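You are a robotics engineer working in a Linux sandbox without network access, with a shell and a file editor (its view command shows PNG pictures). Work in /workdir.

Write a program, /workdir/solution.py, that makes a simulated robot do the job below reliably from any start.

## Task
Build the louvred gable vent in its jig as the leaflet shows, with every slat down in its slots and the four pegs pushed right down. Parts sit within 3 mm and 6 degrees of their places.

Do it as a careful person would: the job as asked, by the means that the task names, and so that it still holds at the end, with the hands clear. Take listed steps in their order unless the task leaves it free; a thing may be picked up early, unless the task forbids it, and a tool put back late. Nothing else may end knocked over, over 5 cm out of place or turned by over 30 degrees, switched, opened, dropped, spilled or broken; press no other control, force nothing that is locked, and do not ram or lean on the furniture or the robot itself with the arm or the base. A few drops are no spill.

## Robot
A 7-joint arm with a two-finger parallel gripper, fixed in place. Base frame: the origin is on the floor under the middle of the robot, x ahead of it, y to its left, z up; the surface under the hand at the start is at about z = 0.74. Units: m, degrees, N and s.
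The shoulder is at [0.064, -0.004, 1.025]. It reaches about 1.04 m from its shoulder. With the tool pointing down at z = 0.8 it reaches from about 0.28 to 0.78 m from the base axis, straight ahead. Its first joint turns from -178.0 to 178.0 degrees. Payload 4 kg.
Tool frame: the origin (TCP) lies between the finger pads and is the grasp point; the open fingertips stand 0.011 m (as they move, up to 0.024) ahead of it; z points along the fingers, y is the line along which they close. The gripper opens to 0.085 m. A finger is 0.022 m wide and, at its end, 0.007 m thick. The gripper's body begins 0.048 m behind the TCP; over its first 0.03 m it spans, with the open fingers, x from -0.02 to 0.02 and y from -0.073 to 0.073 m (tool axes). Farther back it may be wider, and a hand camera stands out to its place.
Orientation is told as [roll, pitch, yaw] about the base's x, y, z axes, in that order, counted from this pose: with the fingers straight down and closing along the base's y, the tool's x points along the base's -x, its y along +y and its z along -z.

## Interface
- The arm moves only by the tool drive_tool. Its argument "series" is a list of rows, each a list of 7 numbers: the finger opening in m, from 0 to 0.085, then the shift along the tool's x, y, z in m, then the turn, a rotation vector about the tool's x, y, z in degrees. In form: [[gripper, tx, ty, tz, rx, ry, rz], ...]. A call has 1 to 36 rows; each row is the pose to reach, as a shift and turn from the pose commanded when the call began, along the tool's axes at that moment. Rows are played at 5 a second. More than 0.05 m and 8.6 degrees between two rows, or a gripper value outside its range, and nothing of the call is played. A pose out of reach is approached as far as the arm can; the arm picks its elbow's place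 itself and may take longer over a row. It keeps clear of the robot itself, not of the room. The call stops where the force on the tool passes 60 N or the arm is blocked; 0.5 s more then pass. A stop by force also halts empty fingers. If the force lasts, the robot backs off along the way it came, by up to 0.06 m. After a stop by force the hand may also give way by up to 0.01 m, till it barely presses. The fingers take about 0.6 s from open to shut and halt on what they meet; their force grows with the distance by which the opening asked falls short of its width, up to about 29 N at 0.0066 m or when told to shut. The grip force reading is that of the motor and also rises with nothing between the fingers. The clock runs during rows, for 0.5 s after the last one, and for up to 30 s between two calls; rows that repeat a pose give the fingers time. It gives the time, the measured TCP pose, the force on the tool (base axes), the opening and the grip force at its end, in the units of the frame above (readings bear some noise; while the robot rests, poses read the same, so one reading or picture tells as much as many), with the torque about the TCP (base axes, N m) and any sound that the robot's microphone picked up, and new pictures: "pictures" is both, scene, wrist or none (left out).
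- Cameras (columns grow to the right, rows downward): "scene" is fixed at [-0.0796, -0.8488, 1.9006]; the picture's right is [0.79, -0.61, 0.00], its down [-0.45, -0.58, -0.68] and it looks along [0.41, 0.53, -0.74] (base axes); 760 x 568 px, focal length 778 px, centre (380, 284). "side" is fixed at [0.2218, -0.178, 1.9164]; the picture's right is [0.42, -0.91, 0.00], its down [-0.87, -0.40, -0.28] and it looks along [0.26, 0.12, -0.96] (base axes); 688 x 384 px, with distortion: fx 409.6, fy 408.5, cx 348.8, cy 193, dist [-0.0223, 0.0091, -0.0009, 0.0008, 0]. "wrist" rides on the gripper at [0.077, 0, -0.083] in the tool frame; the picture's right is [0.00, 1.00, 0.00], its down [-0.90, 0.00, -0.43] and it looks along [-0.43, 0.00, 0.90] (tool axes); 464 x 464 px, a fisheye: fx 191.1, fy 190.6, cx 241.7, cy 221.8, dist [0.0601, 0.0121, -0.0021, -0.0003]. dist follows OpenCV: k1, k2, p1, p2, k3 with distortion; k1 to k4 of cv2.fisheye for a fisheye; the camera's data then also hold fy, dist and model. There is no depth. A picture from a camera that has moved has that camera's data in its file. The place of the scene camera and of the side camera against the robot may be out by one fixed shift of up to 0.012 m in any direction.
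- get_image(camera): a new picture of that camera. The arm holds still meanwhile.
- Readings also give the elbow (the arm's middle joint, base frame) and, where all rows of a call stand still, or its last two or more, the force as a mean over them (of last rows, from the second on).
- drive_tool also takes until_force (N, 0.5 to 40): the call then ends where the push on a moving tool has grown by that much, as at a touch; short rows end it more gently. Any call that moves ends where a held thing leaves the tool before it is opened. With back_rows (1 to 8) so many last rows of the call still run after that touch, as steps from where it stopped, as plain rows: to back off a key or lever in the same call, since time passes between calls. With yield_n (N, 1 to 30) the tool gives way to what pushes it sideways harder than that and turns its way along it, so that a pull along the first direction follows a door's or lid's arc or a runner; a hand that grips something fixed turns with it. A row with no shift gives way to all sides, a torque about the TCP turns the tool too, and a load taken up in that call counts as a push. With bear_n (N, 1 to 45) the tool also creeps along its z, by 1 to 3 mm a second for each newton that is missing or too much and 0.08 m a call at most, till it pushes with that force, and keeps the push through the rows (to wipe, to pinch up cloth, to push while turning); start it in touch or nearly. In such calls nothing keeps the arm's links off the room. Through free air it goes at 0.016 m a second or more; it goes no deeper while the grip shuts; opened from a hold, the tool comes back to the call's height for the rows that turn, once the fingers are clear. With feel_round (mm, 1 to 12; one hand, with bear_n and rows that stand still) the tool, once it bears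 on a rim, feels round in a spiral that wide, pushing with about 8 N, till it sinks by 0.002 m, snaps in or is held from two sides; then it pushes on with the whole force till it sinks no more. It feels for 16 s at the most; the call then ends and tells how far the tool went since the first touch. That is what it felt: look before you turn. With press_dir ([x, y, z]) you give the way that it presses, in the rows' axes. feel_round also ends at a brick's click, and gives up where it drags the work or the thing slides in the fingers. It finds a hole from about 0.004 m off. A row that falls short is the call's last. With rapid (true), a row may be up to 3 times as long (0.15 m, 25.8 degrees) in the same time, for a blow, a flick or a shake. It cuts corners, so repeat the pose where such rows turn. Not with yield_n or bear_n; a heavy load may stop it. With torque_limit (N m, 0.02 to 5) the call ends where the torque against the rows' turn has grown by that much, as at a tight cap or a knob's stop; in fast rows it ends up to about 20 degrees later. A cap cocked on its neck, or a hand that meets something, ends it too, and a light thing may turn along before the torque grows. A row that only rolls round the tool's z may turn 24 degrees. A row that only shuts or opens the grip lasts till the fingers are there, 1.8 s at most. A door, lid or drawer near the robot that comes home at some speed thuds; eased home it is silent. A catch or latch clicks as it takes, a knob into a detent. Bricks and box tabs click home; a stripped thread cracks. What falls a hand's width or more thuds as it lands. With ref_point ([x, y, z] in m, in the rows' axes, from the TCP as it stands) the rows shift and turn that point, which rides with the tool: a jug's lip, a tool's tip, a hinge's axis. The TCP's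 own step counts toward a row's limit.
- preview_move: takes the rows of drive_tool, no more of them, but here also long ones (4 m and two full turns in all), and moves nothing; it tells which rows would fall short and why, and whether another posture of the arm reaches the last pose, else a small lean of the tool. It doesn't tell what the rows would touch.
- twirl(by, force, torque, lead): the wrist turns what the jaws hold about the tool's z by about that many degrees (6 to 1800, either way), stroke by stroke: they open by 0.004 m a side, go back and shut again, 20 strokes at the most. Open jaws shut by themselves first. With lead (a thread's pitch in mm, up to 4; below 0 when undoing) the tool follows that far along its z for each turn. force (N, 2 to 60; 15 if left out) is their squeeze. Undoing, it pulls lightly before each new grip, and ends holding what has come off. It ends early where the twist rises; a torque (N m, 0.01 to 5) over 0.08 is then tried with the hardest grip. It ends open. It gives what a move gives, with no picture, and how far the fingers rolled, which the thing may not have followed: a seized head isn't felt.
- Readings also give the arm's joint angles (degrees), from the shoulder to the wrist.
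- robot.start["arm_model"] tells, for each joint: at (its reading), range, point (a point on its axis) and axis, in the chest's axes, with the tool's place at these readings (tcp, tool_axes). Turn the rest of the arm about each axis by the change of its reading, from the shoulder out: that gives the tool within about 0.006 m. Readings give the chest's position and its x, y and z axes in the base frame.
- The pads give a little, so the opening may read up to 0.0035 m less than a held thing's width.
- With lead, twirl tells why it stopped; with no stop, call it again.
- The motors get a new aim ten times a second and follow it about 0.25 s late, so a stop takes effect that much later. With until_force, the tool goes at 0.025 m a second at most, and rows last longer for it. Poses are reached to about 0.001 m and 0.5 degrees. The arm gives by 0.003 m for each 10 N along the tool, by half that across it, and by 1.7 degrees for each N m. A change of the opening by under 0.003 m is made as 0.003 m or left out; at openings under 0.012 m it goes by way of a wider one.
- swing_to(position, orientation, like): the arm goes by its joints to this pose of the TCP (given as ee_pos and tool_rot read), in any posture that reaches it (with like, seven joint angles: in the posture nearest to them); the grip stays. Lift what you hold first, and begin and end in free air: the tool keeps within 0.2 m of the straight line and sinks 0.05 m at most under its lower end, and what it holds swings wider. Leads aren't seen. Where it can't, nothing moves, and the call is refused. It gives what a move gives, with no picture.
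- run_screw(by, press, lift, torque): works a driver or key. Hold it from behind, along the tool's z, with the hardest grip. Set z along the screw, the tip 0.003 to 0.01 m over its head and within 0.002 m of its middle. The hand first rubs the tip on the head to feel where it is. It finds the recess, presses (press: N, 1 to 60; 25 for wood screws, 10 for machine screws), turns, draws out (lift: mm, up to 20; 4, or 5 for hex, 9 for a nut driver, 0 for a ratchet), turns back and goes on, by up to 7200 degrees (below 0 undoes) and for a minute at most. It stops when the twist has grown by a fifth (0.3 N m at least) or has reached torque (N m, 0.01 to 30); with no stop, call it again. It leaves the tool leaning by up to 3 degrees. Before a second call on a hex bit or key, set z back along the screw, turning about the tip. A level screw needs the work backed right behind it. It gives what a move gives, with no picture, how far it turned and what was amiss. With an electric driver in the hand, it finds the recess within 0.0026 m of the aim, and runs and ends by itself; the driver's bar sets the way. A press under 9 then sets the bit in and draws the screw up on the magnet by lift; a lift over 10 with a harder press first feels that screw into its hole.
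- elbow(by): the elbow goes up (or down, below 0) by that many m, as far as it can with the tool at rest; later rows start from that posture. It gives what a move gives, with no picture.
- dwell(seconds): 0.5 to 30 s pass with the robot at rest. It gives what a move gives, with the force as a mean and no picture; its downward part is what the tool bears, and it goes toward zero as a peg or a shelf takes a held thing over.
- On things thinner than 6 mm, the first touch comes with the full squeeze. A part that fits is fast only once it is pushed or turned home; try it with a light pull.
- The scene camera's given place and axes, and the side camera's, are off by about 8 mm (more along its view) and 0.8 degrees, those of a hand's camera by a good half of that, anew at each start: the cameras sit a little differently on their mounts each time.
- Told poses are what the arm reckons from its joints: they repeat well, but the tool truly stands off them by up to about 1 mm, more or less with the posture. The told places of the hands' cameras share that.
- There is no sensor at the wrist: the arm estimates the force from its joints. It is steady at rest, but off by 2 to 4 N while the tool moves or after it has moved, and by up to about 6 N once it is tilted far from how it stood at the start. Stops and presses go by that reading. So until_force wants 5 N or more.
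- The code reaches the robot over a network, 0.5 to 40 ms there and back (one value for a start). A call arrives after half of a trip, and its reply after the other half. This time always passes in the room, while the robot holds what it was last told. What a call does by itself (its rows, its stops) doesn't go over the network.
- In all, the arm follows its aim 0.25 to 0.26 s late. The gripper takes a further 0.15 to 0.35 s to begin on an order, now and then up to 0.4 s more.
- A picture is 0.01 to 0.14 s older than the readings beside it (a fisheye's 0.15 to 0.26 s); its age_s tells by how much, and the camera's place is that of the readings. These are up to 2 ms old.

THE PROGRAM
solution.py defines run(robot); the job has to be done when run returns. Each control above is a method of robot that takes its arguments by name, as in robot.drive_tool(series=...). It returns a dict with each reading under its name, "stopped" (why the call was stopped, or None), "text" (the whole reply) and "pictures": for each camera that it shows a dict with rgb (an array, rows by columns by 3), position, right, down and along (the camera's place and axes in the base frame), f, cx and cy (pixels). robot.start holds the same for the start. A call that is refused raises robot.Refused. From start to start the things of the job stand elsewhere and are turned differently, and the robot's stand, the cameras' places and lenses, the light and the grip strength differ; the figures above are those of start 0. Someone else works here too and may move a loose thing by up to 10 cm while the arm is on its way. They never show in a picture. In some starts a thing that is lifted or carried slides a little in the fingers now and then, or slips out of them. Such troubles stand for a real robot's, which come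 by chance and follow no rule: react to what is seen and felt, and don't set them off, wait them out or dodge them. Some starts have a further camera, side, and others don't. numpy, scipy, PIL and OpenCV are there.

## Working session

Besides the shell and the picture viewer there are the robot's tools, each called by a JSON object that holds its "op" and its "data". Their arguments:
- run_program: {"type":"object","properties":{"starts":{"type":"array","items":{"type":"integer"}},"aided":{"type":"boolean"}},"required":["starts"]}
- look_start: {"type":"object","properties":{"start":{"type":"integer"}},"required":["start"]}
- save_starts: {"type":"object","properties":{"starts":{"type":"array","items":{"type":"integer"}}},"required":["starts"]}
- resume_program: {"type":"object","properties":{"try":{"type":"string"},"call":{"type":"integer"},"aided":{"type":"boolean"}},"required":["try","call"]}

Start 0 reads:
clock: 0.0
ee_pos: [0.3569, 0.2901, 1.0212]
tool_rot: [-0.1, -0.1, 0.2]
force: [0.0, 0.0, 0.0]
ft_torque: [0.0, 0.0, 0.0]
opening: 0.0851
grip_force: 0.0
joint angles: [41.2, 16.2, -4.1, 92.0, 1.3, 71.8, 134.7]
elbow: [0.152, 0.073, 1.4291]
chest position: [-0.0, -0.0001, 1.0248]
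chest axes: [[1.0, 0.0, 0.0], [0.0, 1.0, 0.0], [0.0, 0.0, 1.0]]
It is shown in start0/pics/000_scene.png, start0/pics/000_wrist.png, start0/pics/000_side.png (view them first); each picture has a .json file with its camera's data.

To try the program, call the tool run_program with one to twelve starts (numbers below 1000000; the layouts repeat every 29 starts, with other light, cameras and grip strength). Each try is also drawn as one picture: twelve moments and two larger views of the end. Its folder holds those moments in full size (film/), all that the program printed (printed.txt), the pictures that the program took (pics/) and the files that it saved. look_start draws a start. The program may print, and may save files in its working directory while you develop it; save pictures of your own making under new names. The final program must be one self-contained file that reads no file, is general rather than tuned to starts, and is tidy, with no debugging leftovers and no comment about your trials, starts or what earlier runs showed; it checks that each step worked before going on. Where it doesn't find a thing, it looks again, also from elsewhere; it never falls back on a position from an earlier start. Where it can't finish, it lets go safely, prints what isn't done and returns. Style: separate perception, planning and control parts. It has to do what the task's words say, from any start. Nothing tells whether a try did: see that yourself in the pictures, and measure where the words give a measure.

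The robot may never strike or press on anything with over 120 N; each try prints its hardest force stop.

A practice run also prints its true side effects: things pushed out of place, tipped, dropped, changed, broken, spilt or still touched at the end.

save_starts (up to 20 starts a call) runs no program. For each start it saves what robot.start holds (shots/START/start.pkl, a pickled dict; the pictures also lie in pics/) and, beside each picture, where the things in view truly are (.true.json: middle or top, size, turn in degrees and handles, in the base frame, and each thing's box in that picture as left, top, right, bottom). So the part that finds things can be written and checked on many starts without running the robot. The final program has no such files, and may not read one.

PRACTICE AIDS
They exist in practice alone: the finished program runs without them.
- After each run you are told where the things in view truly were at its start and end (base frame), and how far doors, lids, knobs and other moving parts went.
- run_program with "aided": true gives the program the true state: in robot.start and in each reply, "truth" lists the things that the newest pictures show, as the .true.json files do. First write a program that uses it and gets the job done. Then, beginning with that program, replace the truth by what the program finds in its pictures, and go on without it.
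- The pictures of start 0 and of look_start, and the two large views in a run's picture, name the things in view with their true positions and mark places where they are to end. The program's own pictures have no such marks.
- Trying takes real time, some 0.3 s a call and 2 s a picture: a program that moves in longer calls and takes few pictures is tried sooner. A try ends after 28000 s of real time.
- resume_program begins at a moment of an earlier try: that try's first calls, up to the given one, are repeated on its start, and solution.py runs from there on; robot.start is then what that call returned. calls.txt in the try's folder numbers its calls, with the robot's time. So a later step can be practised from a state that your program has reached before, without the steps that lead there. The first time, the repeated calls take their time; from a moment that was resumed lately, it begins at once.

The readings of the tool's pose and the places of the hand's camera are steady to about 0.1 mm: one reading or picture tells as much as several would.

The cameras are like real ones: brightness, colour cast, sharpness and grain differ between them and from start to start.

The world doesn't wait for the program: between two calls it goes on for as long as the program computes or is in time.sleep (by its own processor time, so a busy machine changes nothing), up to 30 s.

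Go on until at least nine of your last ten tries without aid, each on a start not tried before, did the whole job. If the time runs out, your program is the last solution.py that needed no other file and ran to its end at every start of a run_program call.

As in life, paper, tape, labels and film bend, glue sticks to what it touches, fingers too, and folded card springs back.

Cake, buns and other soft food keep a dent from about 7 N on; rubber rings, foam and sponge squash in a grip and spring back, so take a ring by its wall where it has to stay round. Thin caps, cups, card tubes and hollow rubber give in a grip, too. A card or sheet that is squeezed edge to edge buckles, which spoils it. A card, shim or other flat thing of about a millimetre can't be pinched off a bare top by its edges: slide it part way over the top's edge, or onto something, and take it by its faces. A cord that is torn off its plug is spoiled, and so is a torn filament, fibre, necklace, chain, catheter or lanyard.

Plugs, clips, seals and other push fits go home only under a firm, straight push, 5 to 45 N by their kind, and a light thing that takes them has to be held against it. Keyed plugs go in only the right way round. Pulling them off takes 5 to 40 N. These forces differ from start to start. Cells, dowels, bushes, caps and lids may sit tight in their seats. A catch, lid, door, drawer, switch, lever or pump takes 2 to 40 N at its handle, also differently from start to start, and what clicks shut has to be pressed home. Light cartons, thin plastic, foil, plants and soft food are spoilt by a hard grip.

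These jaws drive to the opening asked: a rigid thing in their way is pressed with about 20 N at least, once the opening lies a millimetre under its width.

```bash
cd /workdir; ls -laR . | head -50; cat start0/pics/*.json; nproc; free -g; python3 -V
```

```text
.:
total 16
drwxr-xr-x  4 agent agent 4096 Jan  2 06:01 .
drwxr-xr-x 22 root  root  4096 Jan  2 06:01 ..
drwxr-xr-x  2 agent agent 4096 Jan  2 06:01 pics
drwxr-xr-x  3 agent agent 4096 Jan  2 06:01 start0

./pics:
total 8
drwxr-xr-x 2 agent agent 4096 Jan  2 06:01 .
drwxr-xr-x 4 agent agent 4096 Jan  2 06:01 ..

./start0:
total 12
drwxr-xr-x 3 agent agent 4096 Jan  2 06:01 .
drwxr-xr-x 4 agent agent 4096 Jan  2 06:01 ..
drwxr-xr-x 2 agent agent 4096 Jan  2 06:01 pics

./start0/pics:
total 1484
drwxr-xr-x 2 agent agent   4096 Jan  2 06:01 .
drwxr-xr-x 3 agent agent   4096 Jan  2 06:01 ..
-rw-r--r-- 1 agent agent    197 Jan  1  1970 000_scene.json
-rw-r--r-- 1 agent agent 748679 Jan  1  1970 000_scene.png
-rw-r--r-- 1 agent agent    274 Jan  1  1970 000_side.json
-rw-r--r-- 1 agent agent 447481 Jan  1  1970 000_side.png
-rw-r--r-- 1 agent agent    273 Jan  1  1970 000_wrist.json
-rw-r--r-- 1 agent agent 297279 Jan  1  1970 000_wrist.png
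{"position": [-0.0796, -0.8488, 1.9006], "right": [0.7896, -0.6136, 0.0], "down": [-0.452, -0.5817, -0.6763], "along": [0.415, 0.534, -0.7366], "f": 778.1, "cx": 380.0, "cy": 284.0, "age_s": 0.087}{"position": [0.2218, -0.178, 1.9164], "right": [0.419, -0.908, 0.0], "down": [-0.8708, -0.4018, -0.2833], "along": [0.2573, 0.1187, -0.959], "f": 409.6, "cx": 348.8, "cy": 193.0, "fy": 408.5, "dist": [-0.0223, 0.0091, -0.0009, 0.0008, 0], "model": "radial", "age_s": 0.085}{"position": [0.2804, 0.2899, 1.105], "right": [-0.0028, 1.0, -0.0026], "down": [0.9024, 0.0037, 0.4309], "along": [0.4309, -0.0011, -0.9024], "f": 191.1, "cx": 241.7, "cy": 221.8, "fy": 190.6, "dist": [0.0601, 0.0121, -0.0021, -0.0003], "model": "fisheye", "age_s": 0.234}2
               total        used        free      shared  buff/cache   available
Mem:               3           0           3           0           0           3
Swap:              0           0           0
Python 3.13.15
```

View /workdir/start0/pics/000_scene.png

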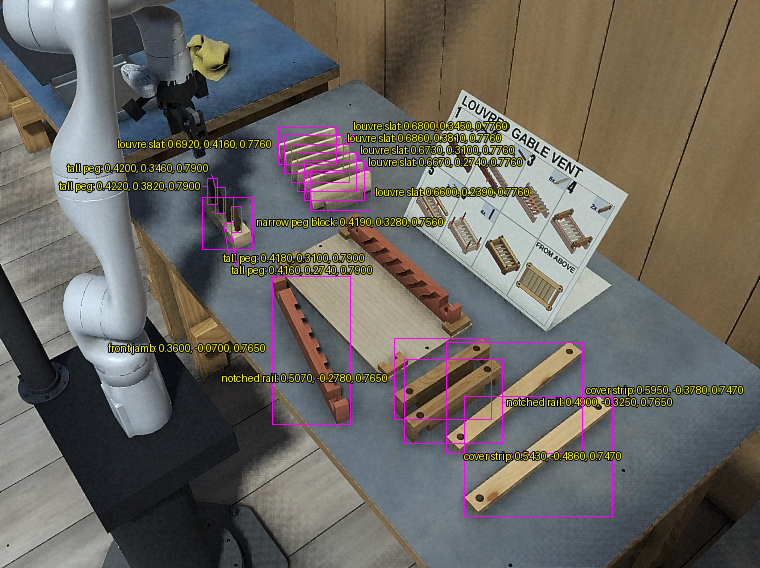

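View /workdir/start0/pics/000_wrist.png

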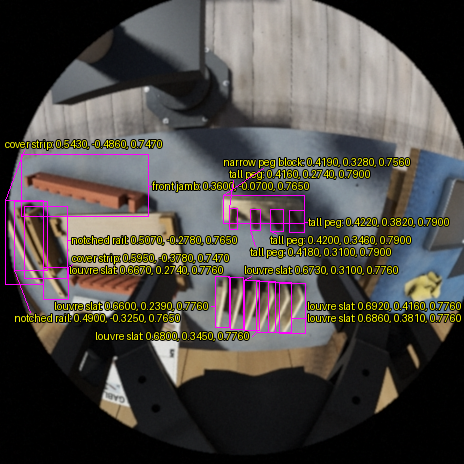

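View /workdir/start0/pics/000_side.png

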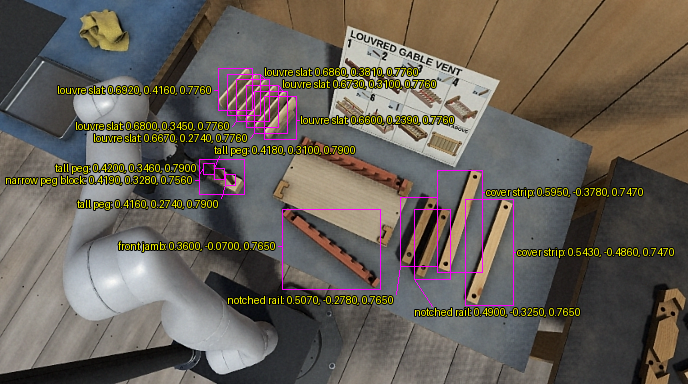

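{"op": "save_starts", "data": {"starts": [0,1,2,3,4,5,6,7,8,9,10,11,12,13,14]}}

```text
shots/0: start.pkl, pics/000_scene.true.json, pics/000_wrist.true.json, pics/000_side.true.json
shots/1: start.pkl, pics/000_scene.true.json, pics/000_wrist.true.json, pics/000_side.true.json
shots/2: start.pkl, pics/000_scene.true.json, pics/000_wrist.true.json, pics/000_side.true.json
shots/3: start.pkl, pics/000_scene.true.json, pics/000_wrist.true.json, pics/000_side.true.json
shots/4: start.pkl, pics/000_scene.true.json, pics/000_wrist.true.json, pics/000_side.true.json
shots/5: start.pkl, pics/000_scene.true.json, pics/000_wrist.true.json, pics/000_side.true.json
shots/6: start.pkl, pics/000_scene.true.json, pics/000_wrist.true.json, pics/000_side.true.json
shots/7: start.pkl, pics/000_scene.true.json, pics/000_wrist.true.json, pics/000_side.true.json
shots/8: start.pkl, pics/000_scene.true.json, pics/000_wrist.true.json, pics/000_side.true.json
shots/9: start.pkl, pics/000_scene.true.json, pics/000_wrist.true.json, pics/000_side.true.json
shots/10: start.pkl, pics/000_scene.true.json, pics/000_wrist.true.json, pics/000_side.true.json
shots/11: start.pkl, pics/000_scene.true.json, pics/000_wrist.true.json, pics/000_side.true.json
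shots/12: start.pkl, pics/000_scene.true.json, pics/000_wrist.true.json, pics/000_side.true.json
shots/13: start.pkl, pics/000_scene.true.json, pics/000_wrist.true.json, pics/000_side.true.json
shots/14: start.pkl, pics/000_scene.true.json, pics/000_wrist.true.json, pics/000_side.true.json
```

```bash
cd /workdir; ls -R shots/0; cat shots/0/pics/000_scene.true.json; python3 -c "
import pickle
d=pickle.load(open('shots/0/start.pkl','rb'))
for k,v in d.items():
    if k=='pictures':
        for c,p in v.items(): print(c,{a:(b if a!='rgb' else b.shape) for a,b in p.items()})
    else: print(k,v)
"; pip list 2>/dev/null
```

```text
shots/0:
pics
start.pkl

shots/0/pics:
000_scene.json
000_scene.png
000_scene.true.json
000_side.json
000_side.png
000_side.true.json
000_wrist.json
000_wrist.png
000_wrist.true.json
{"time_s": 0.0, "things": [{"name": "front jamb", "centre": [0.36, -0.07, 0.765], "size": [0.328, 0.024, 0.05], "yaw": -104.0, "tilt": 0, "foot_top_z": [0.74, 0.79], "box": [272, 276, 350, 424]}, {"name": "louvre slat", "centre": [0.692, 0.416, 0.776], "size": [0.008, 0.144, 0.056], "yaw": -100.0, "tilt": 0, "foot_top_z": [0.748, 0.804], "box": [278, 127, 336, 164]}, {"name": "louvre slat", "centre": [0.686, 0.381, 0.776], "size": [0.008, 0.144, 0.056], "yaw": -100.0, "tilt": 0, "foot_top_z": [0.748, 0.804], "box": [284, 135, 343, 173]}, {"name": "louvre slat", "centre": [0.68, 0.345, 0.776], "size": [0.008, 0.144, 0.056], "yaw": -100.0, "tilt": 0, "foot_top_z": [0.748, 0.804], "box": [291, 144, 349, 182]}, {"name": "louvre slat", "centre": [0.673, 0.31, 0.776], "size": [0.008, 0.144, 0.056], "yaw": -100.0, "tilt": 0, "foot_top_z": [0.748, 0.804], "box": [297, 152, 356, 191]}, {"name": "louvre slat", "centre": [0.667, 0.274, 0.776], "size": [0.008, 0.144, 0.056], "yaw":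 -100.0, "tilt": 0, "foot_top_z": [0.748, 0.804], "box": [304, 161, 364, 200]}, {"name": "louvre slat", "centre": [0.66, 0.239, 0.776], "size": [0.008, 0.144, 0.056], "yaw": -100.0, "tilt": 0, "foot_top_z": [0.748, 0.804], "box": [310, 170, 371, 210]}, {"name": "notched rail", "centre": [0.507, -0.278, 0.765], "size": [0.202, 0.024, 0.05], "yaw": 179.0, "tilt": 0, "foot_top_z": [0.74, 0.79], "box": [394, 338, 491, 419]}, {"name": "notched rail", "centre": [0.49, -0.325, 0.765], "size": [0.202, 0.024, 0.05], "yaw": 0.0, "tilt": 0, "foot_top_z": [0.74, 0.79], "box": [404, 359, 502, 443]}, {"name": "cover strip", "centre": [0.595, -0.378, 0.747], "size": [0.316, 0.032, 0.015], "yaw": -178.0, "tilt": 0, "foot_top_z": [0.74, 0.755], "box": [446, 342, 582, 453]}, {"name": "cover strip", "centre": [0.543, -0.486, 0.747], "size": [0.316, 0.032, 0.015], "yaw": 0.0, "tilt": 0, "foot_top_z": [0.74, 0.755], "box": [464, 396, 612, 516]}, {"name": "tall peg", "centre": [0.422, 0.382, 0.79], "size": [0.012, 0.012, 0.085], "yaw": -93.0, "tilt": 0, "foot_top_z": [0.748, 0.833], "box": [207, 178, 217, 204]}, {"name": "tall peg", "centre": [0.42, 0.346, 0.79], "size": [0.012, 0.012, 0.085], "yaw": -93.0, "tilt": 0, "foot_top_z": [0.748, 0.833], "box": [215, 187, 225, 213]}, {"name": "tall peg", "centre": [0.418, 0.31, 0.79], "size": [0.012, 0.012, 0.085], "yaw": -93.0, "tilt": 0, "foot_top_z": [0.748, 0.833], "box": [223, 197, 233, 222]}, {"name": "tall peg", "centre": [0.416, 0.274, 0.79], "size": [0.012, 0.012, 0.085], "yaw": -93.0, "tilt": 0, "foot_top_z": [0.748, 0.833], "box": [231, 206, 241, 232]}, {"name": "narrow peg block", "centre": [0.419, 0.328, 0.756], "size": [0.148, 0.04, 0.032], "yaw": -93.0, "tilt": 0, "foot_top_z": [0.74, 0.772], "box": [202, 197, 252, 249]}]}stopped None
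text clock: 0.0
ee_pos: [0.3569, 0.2901, 1.0212]
tool_rot: [-0.1, -0.1, 0.2]
force: [0.0, 0.0, 0.0]
ft_torque: [0.0, 0.0, 0.0]
opening: 0.0851
grip_force: 0.0
joint angles: [41.2, 16.2, -4.1, 92.0, 1.3, 71.8, 134.7]
elbow: [0.152, 0.073, 1.4291]
chest position: [-0.0, -0.0001, 1.0248]
chest axes: [[1.0, 0.0, 0.0], [0.0, 1.0, 0.0], [0.0, 0.0, 1.0]]
clock 0.0
ee_pos [0.3569, 0.2901, 1.0212]
tool_rot [-0.1, -0.1, 0.2]
force [0.0, 0.0, 0.0]
ft_torque [0.0, 0.0, 0.0]
opening 0.0851
grip_force 0.0
joint angles [41.2, 16.2, -4.1, 92.0, 1.3, 71.8, 134.7]
elbow [0.152, 0.073, 1.4291]
chest position [-0.0, -0.0001, 1.0248]
chest axes [[1.0, 0.0, 0.0], [0.0, 1.0, 0.0], [0.0, 0.0, 1.0]]
scene {'position': array([-0.0796, -0.8488,  1.9006]), 'right': array([ 0.7896, -0.6136,  0.    ]), 'down': array([-0.452 , -0.5817, -0.6763]), 'along': array([ 0.415 ,  0.534 , -0.7366]), 'f': 778.1, 'cx': 380.0, 'cy': 284.0, 'age_s': 0.087, 'rgb': (568, 760, 3)}
wrist {'position': array([0.2804, 0.2899, 1.105 ]), 'right': array([-0.0028,  1.    , -0.0026]), 'down': array([0.9024, 0.0037, 0.4309]), 'along': array([ 0.4309, -0.0011, -0.9024]), 'f': 191.1, 'cx': 241.7, 'cy': 221.8, 'fy': 190.6, 'dist': array([ 0.0601,  0.0121, -0.0021, -0.0003]), 'model': 'fisheye', 'age_s': 0.234, 'rgb': (464, 464, 3)}
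side {'position': array([ 0.2218, -0.178 ,  1.9164]), 'right': array([ 0.419, -0.908,  0.   ]), 'down': array([-0.8708, -0.4018, -0.2833]), 'along': array([ 0.2573,  0.1187, -0.959 ]), 'f': 409.6, 'cx': 348.8, 'cy': 193.0, 'fy': 408.5, 'dist': array([-0.0223,  0.0091, -0.0009,  0.0008,  0.    ]), 'model': 'radial', 'age_s': 0.085, 'rgb': (384, 688, 3)}
arm_model {'at': [41.16, 16.2, -4.13, 92.05, 1.34, 71.78, 134.67], 'range': [[-175.0, 175.0], [-126.0, 126.0], [-175.0, 175.0], [2.0, 145.0], [-175.0, 175.0], [-117.0, 117.0], [-175.0, 175.0]], 'point': [[0.06, 0.0, -0.1284], [0.0635, -0.004, 0.0], [0.1119, 0.0298, 0.202], [0.1516, 0.0729, 0.4042], [0.2859, 0.2186, 0.3392], [0.3563, 0.2905, 0.3061], [0.3564, 0.2904, 0.1386]], 'axis': [[0.0, 0.0, 1.0], [-0.6581, 0.7529, 0.0], [-0.2101, -0.1837, -0.9603], [-0.7085, 0.7054, 0.0201], [-0.6658, -0.6776, 0.3124], [-0.7138, 0.7004, -0.0021], [-0.0016, 0.0013, 1.0]], 'slides': [False, False, False, False, False, False, False], 'tcp': [0.3567, 0.2903, -0.0034], 'tool_axes': [[-1.0, -0.0037, -0.0016], [-0.0037, 1.0, -0.0013], [0.0016, -0.0013, -1.0]]}
```

{"op": "save_starts", "data": {"starts": [15,16,17,18,19,20,21,22,23,24,25,26,27,28]}}

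```text
shots/15: start.pkl, pics/000_scene.true.json, pics/000_wrist.true.json, pics/000_side.true.json
shots/16: start.pkl, pics/000_scene.true.json, pics/000_wrist.true.json, pics/000_side.true.json
shots/17: start.pkl, pics/000_scene.true.json, pics/000_wrist.true.json, pics/000_side.true.json
shots/18: start.pkl, pics/000_scene.true.json, pics/000_wrist.true.json, pics/000_side.true.json
shots/19: start.pkl, pics/000_scene.true.json, pics/000_wrist.true.json, pics/000_side.true.json
shots/20: start.pkl, pics/000_scene.true.json, pics/000_wrist.true.json, pics/000_side.true.json
shots/21: start.pkl, pics/000_scene.true.json, pics/000_wrist.true.json, pics/000_side.true.json
shots/22: start.pkl, pics/000_scene.true.json, pics/000_wrist.true.json, pics/000_side.true.json
shots/23: start.pkl, pics/000_scene.true.json, pics/000_wrist.true.json, pics/000_side.true.json
shots/24: start.pkl, pics/000_scene.true.json, pics/000_wrist.true.json, pics/000_side.true.json
shots/25: start.pkl, pics/000_scene.true.json, pics/000_wrist.true.json, pics/000_side.true.json
shots/26: start.pkl, pics/000_scene.true.json, pics/000_wrist.true.json, pics/000_side.true.json
shots/27: start.pkl, pics/000_scene.true.json, pics/000_wrist.true.json, pics/000_side.true.json
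shots/28: start.pkl, pics/000_scene.true.json, pics/000_wrist.true.json, pics/000_side.true.json
```

```bash
cd /workdir; mkdir -p v; python3 -c "
import pickle,cv2,numpy as np
d=pickle.load(open('shots/0/start.pkl','rb'))
im=d['pictures']['scene']['rgb'][:,:,::-1]
cv2.imwrite('v/a.png',cv2.resize(im[80:340,390:640],None,fx=5,fy=5,interpolation=cv2.INTER_CUBIC))
cv2.imwrite('v/b.png',cv2.resize(im[110:530,190:630],None,fx=3,fy=3,interpolation=cv2.INTER_CUBIC))
import scipy; print(scipy.__version__,cv2.__version__,np.__version__)
"; which gcc g++ cc; python3 -c "import matplotlib; print('mpl')"; python3 -c "import mujoco"; python3 -c "import torch"
```

```text
1.16.1 4.12.0 2.3.5which: no gcc in (/usr/local/sbin:/usr/local/bin:/usr/sbin:/usr/bin:/sbin:/bin)
which: no g++ in (/usr/local/sbin:/usr/local/bin:/usr/sbin:/usr/bin:/sbin:/bin)
which: no cc in (/usr/local/sbin:/usr/local/bin:/usr/sbin:/usr/bin:/sbin:/bin)
Traceback (most recent call last):
  File "<string>", line 1, in <module>
    import matplotlib; print('mpl')
    ^^^^^^^^^^^^^^^^^
ModuleNotFoundError: No module named 'matplotlib'
Traceback (most recent call last):
  File "<string>", line 1, in <module>
    import torch
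ModuleNotFoundError: No module named 'torch'
```

View /workdir/v/a.png

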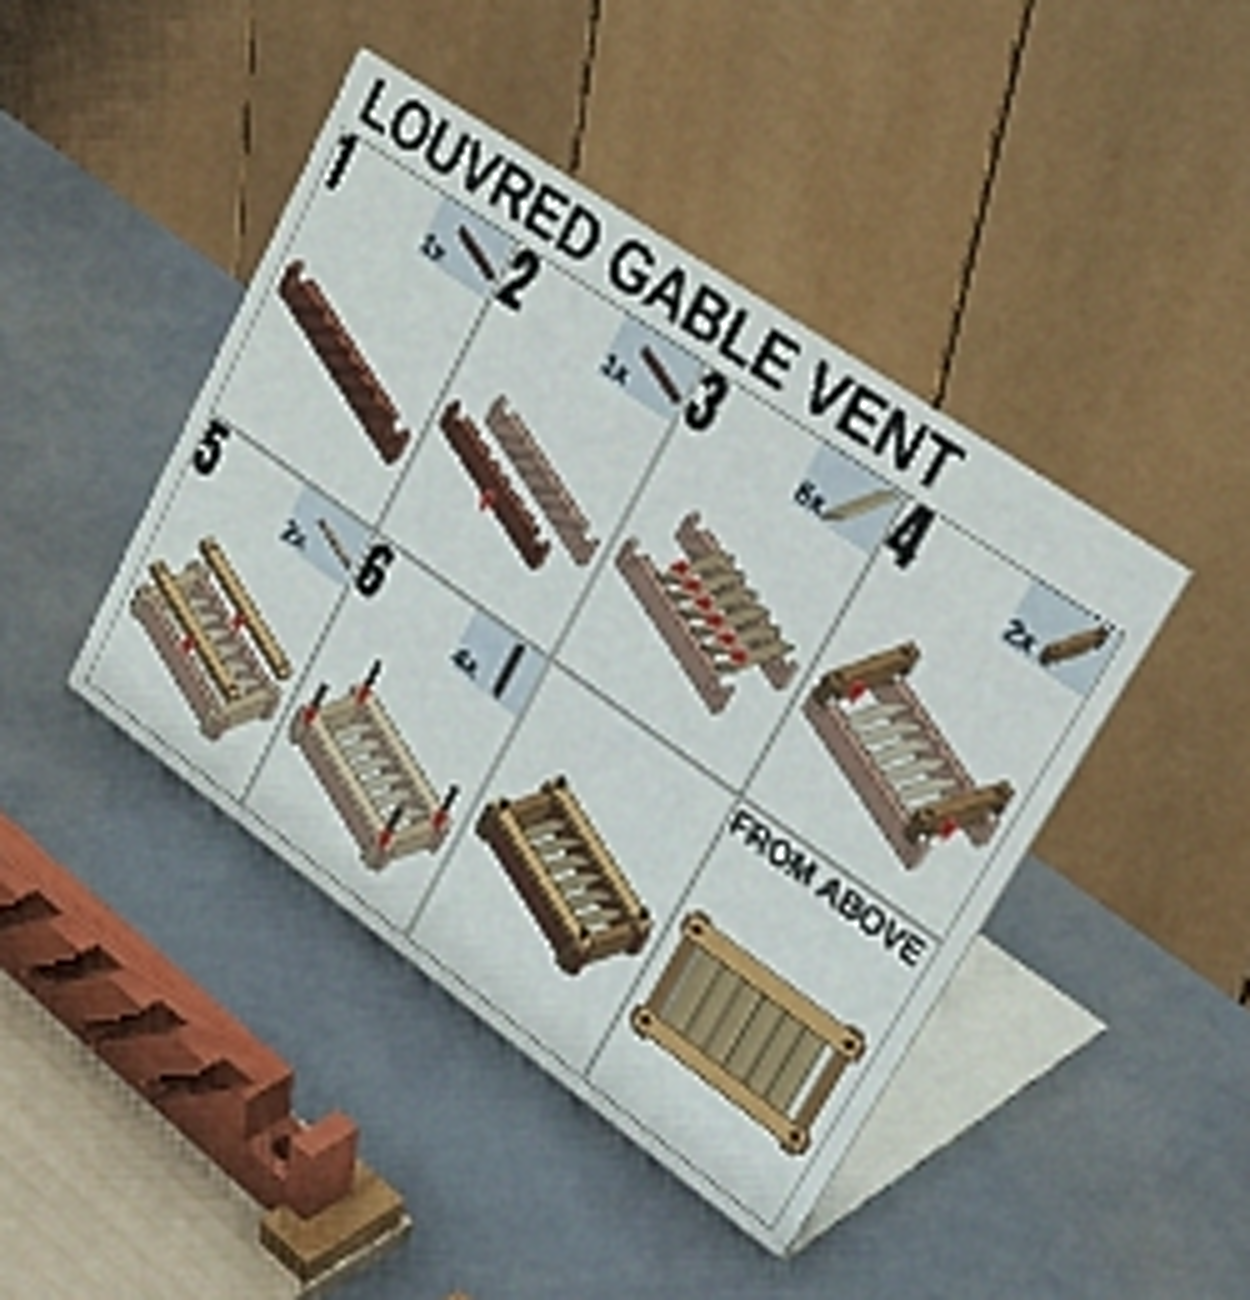

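View /workdir/v/b.png

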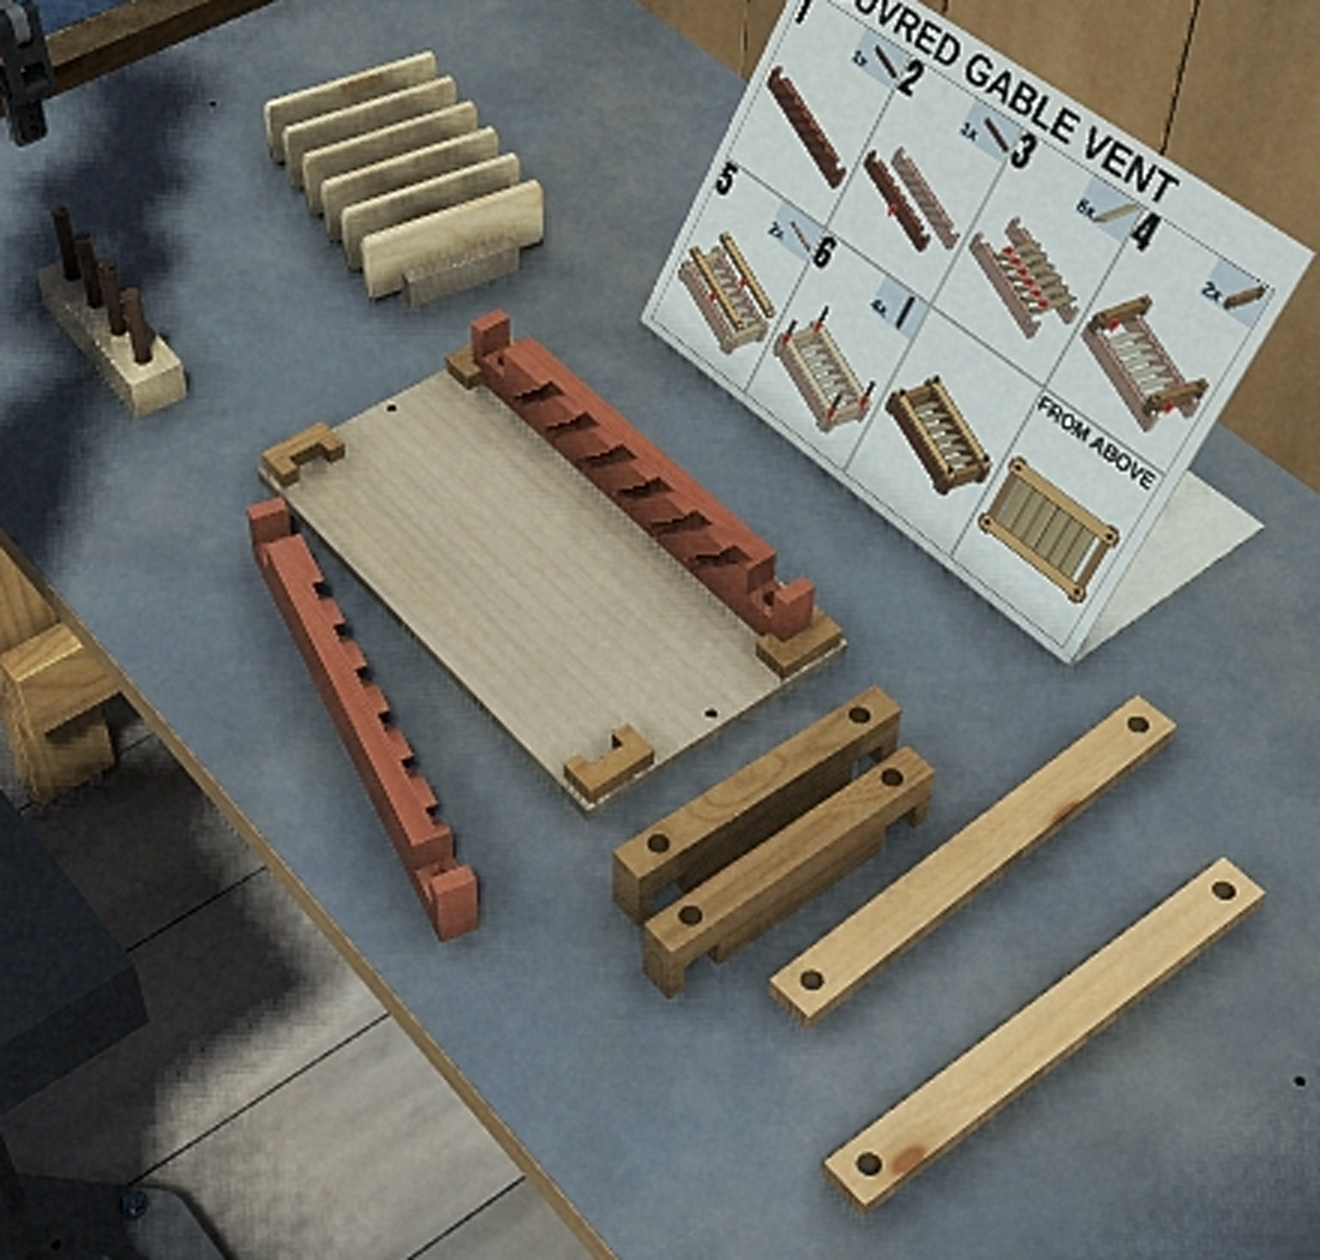

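```bash
cd /workdir; python3 -c "
import pickle,cv2,numpy as np,json
ims=[]
for s in range(29):
    d=pickle.load(open(f'shots/{s}/start.pkl','rb'))
    im=d['pictures']['scene']['rgb'][:,:,::-1].copy()
    cv2.putText(im,str(s),(10,40),0,1.3,(0,255,255),3)
    ims.append(cv2.resize(im,(640,478),interpolation=cv2.INTER_AREA))
    print(s,d['ee_pos'],d['tool_rot'],d['chest position'],list(d['pictures']),d['pictures']['scene']['position'],d['pictures']['scene']['rgb'].shape,d['pictures']['scene']['f'],d['pictures']['wrist']['f'],d['pictures']['wrist']['rgb'].shape,d['pictures']['wrist'].get('model'))
ims.append(ims[0]*0)
for k in range(5):
    a=ims[k*6:k*6+6]
    cv2.imwrite(f'v/m{k}.png',np.vstack([np.hstack(a[:3]),np.hstack(a[3:])]))
"
```

```text
0 [0.3569, 0.2901, 1.0212] [-0.1, -0.1, 0.2] [-0.0, -0.0001, 1.0248] ['scene', 'wrist', 'side'] [-0.0796 -0.8488  1.9006] (568, 760, 3) 778.1 191.1 (464, 464, 3) fisheye
1 [0.3769, 0.1828, 1.0997] [0.0, 0.0, 0.1] [0.0002, 0.0001, 1.0248] ['scene', 'wrist', 'side'] [ 0.824  -0.2275  1.676 ] (568, 760, 3) 487.2 191.1 (464, 464, 3) fisheye
2 [0.1003, 0.4495, 1.053] [0.1, 0.0, 0.0] [0.0, 0.0002, 1.0247] ['scene', 'wrist', 'side'] [ 0.6147 -0.3214  1.7082] (568, 760, 3) 522.4 191.1 (464, 464, 3) fisheye
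3 [0.474, 0.2656, 1.0536] [0.0, 0.1, -0.1] [-0.0001, 0.0001, 1.0248] ['scene', 'wrist', 'side'] [ 0.0976 -0.7176  1.6688] (568, 760, 3) 527.4 191.1 (464, 464, 3) fisheye
4 [0.5431, 0.0128, 1.0097] [0.0, 0.0, 0.0] [-0.0, -0.0001, 1.0248] ['scene', 'wrist', 'side'] [-0.4122  0.799   1.7565] (568, 760, 3) 760.7 191.1 (464, 464, 3) fisheye
5 [0.1887, 0.3876, 1.0219] [0.0, 0.0, 0.0] [0.0, 0.0001, 1.0249] ['scene', 'wrist', 'side'] [ 0.583  -0.4645  1.588 ] (568, 760, 3) 651.0 191.1 (464, 464, 3) fisheye
6 [0.4404, -0.1313, 1.055] [0.0, 0.0, -0.1] [0.0, -0.0001, 1.025] ['scene', 'wrist', 'side'] [0.1429 0.4424 1.6986] (568, 760, 3) 780.3 191.1 (464, 464, 3) fisheye
7 [0.4359, 0.3032, 1.0079] [0.0, 0.0, 0.0] [-0.0, 0.0, 1.0248] ['scene', 'wrist', 'side'] [-0.5719  0.5223  1.8515] (568, 760, 3) 780.3 191.1 (464, 464, 3) fisheye
8 [0.4329, -0.1545, 1.0837] [0.0, 0.0, -0.1] [0.0, 0.0002, 1.0247] ['scene', 'wrist', 'side'] [0.1142 0.9165 2.2756] (568, 760, 3) 780.3 191.1 (464, 464, 3) fisheye
9 [0.4536, 0.0741, 1.0699] [0.0, 0.0, 0.0] [0.0001, 0.0002, 1.0249] ['scene', 'wrist', 'side'] [-0.3224  0.7117  1.4355] (568, 760, 3) 611.1 191.1 (464, 464, 3) fisheye
10 [0.3854, 0.2509, 1.116] [0.0, 0.0, 0.0] [0.0, 0.0001, 1.0248] ['scene', 'wrist', 'side'] [-0.3118  0.4988  1.4505] (568, 760, 3) 725.6 191.1 (464, 464, 3) fisheye
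11 [0.4578, -0.0989, 1.0661] [0.0, 0.0, 0.0] [0.0001, -0.0001, 1.0249] ['scene', 'wrist', 'side'] [ 0.2364 -1.2965  1.5895] (568, 760, 3) 780.3 191.1 (464, 464, 3) fisheye
12 [0.4613, 0.2872, 1.0168] [0.1, 0.0, 0.0] [-0.0, -0.0001, 1.025] ['scene', 'wrist', 'side'] [ 0.5227 -0.5039  1.5985] (568, 760, 3) 567.7 191.1 (464, 464, 3) fisheye
13 [0.2683, 0.2635, 1.1121] [-0.1, 0.0, 0.0] [-0.0, -0.0001, 1.0248] ['scene', 'wrist', 'side'] [-0.0887 -0.5403  1.6378] (568, 760, 3) 599.6 191.1 (464, 464, 3) fisheye
14 [0.291, 0.3556, 1.0208] [0.0, 0.1, 0.0] [-0.0, 0.0, 1.0248] ['scene', 'wrist', 'side'] [-0.2409  0.5133  1.6961] (568, 760, 3) 622.5 191.1 (464, 464, 3) fisheye
15 [0.4316, 0.1568, 1.1027] [-0.1, 0.1, -0.1] [-0.0002, 0.0, 1.0247] ['scene', 'wrist', 'side'] [-0.1093 -0.8111  1.5649] (568, 760, 3) 625.3 191.1 (464, 464, 3) fisheye
16 [0.4031, 0.2348, 1.084] [0.0, 0.0, -0.1] [0.0002, -0.0002, 1.0247] ['scene', 'wrist', 'side'] [-0.0288 -1.2436  2.0855] (568, 760, 3) 780.3 191.1 (464, 464, 3) fisheye
17 [0.168, 0.4283, 1.0588] [0.0, 0.0, 0.1] [0.0, -0.0, 1.0247] ['scene', 'wrist', 'side'] [ 0.543  -0.6299  1.8683] (568, 760, 3) 780.3 191.1 (464, 464, 3) fisheye
18 [0.4876, 0.2404, 1.0716] [0.0, 0.0, -0.1] [-0.0001, 0.0001, 1.0249] ['scene', 'wrist', 'side'] [-0.322   0.6316  1.4582] (568, 760, 3) 685.2 191.1 (464, 464, 3) fisheye
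19 [0.4599, -0.0136, 1.1147] [0.0, -0.1, 0.0] [-0.0001, -0.0, 1.0247] ['scene', 'wrist', 'side'] [-0.1015  0.5196  1.6396] (568, 760, 3) 574.6 191.1 (464, 464, 3) fisheye
20 [0.3101, 0.3395, 1.0658] [0.0, 0.0, 0.0] [-0.0002, 0.0001, 1.0248] ['scene', 'wrist', 'side'] [ 0.7746 -0.3782  1.6756] (568, 760, 3) 555.3 191.1 (464, 464, 3) fisheye
21 [0.3216, 0.3289, 1.0305] [0.1, 0.0, 0.0] [-0.0001, 0.0001, 1.0248] ['scene', 'wrist', 'side'] [ 0.6006 -0.5246  1.5354] (568, 760, 3) 574.2 191.1 (464, 464, 3) fisheye
22 [0.485, 0.2537, 1.0466] [0.0, 0.0, 0.0] [0.0001, 0.0, 1.0248] ['scene', 'wrist', 'side'] [0.0582 0.5643 1.6623] (568, 760, 3) 734.8 191.1 (464, 464, 3) fisheye
23 [0.0925, 0.4501, 1.0639] [0.1, 0.1, 0.1] [-0.0001, -0.0001, 1.0248] ['scene', 'wrist', 'side'] [ 0.9006 -0.6443  1.8038] (568, 760, 3) 735.4 191.1 (464, 464, 3) fisheye
24 [0.4187, 0.1415, 1.0742] [0.0, 0.0, 0.0] [-0.0, -0.0, 1.0245] ['scene', 'wrist', 'side'] [-0.2878  0.5612  1.5379] (568, 760, 3) 605.4 191.1 (464, 464, 3) fisheye
25 [0.4477, 0.105, 1.1157] [0.0, 0.0, 0.0] [-0.0001, 0.0, 1.0248] ['scene', 'wrist', 'side'] [ 0.1444 -0.836   1.549 ] (568, 760, 3) 562.6 191.1 (464, 464, 3) fisheye
26 [0.143, 0.4125, 1.0812] [-0.1, 0.0, 0.0] [0.0, -0.0001, 1.0249] ['scene', 'wrist', 'side'] [ 0.7398 -0.4665  1.628 ] (568, 760, 3) 516.1 191.1 (464, 464, 3) fisheye
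27 [0.4585, 0.0378, 1.1104] [-0.1, -0.1, -0.1] [0.0001, 0.0, 1.0249] ['scene', 'wrist', 'side'] [-0.0591 -0.8829  1.4547] (568, 760, 3) 571.9 191.1 (464, 464, 3) fisheye
28 [0.4511, 0.0897, 1.1158] [0.0, 0.0, 0.0] [-0.0, 0.0001, 1.0248] ['scene', 'wrist', 'side'] [-0.7639  0.2681  2.1285] (568, 760, 3) 780.3 191.1 (464, 464, 3) fisheye
```

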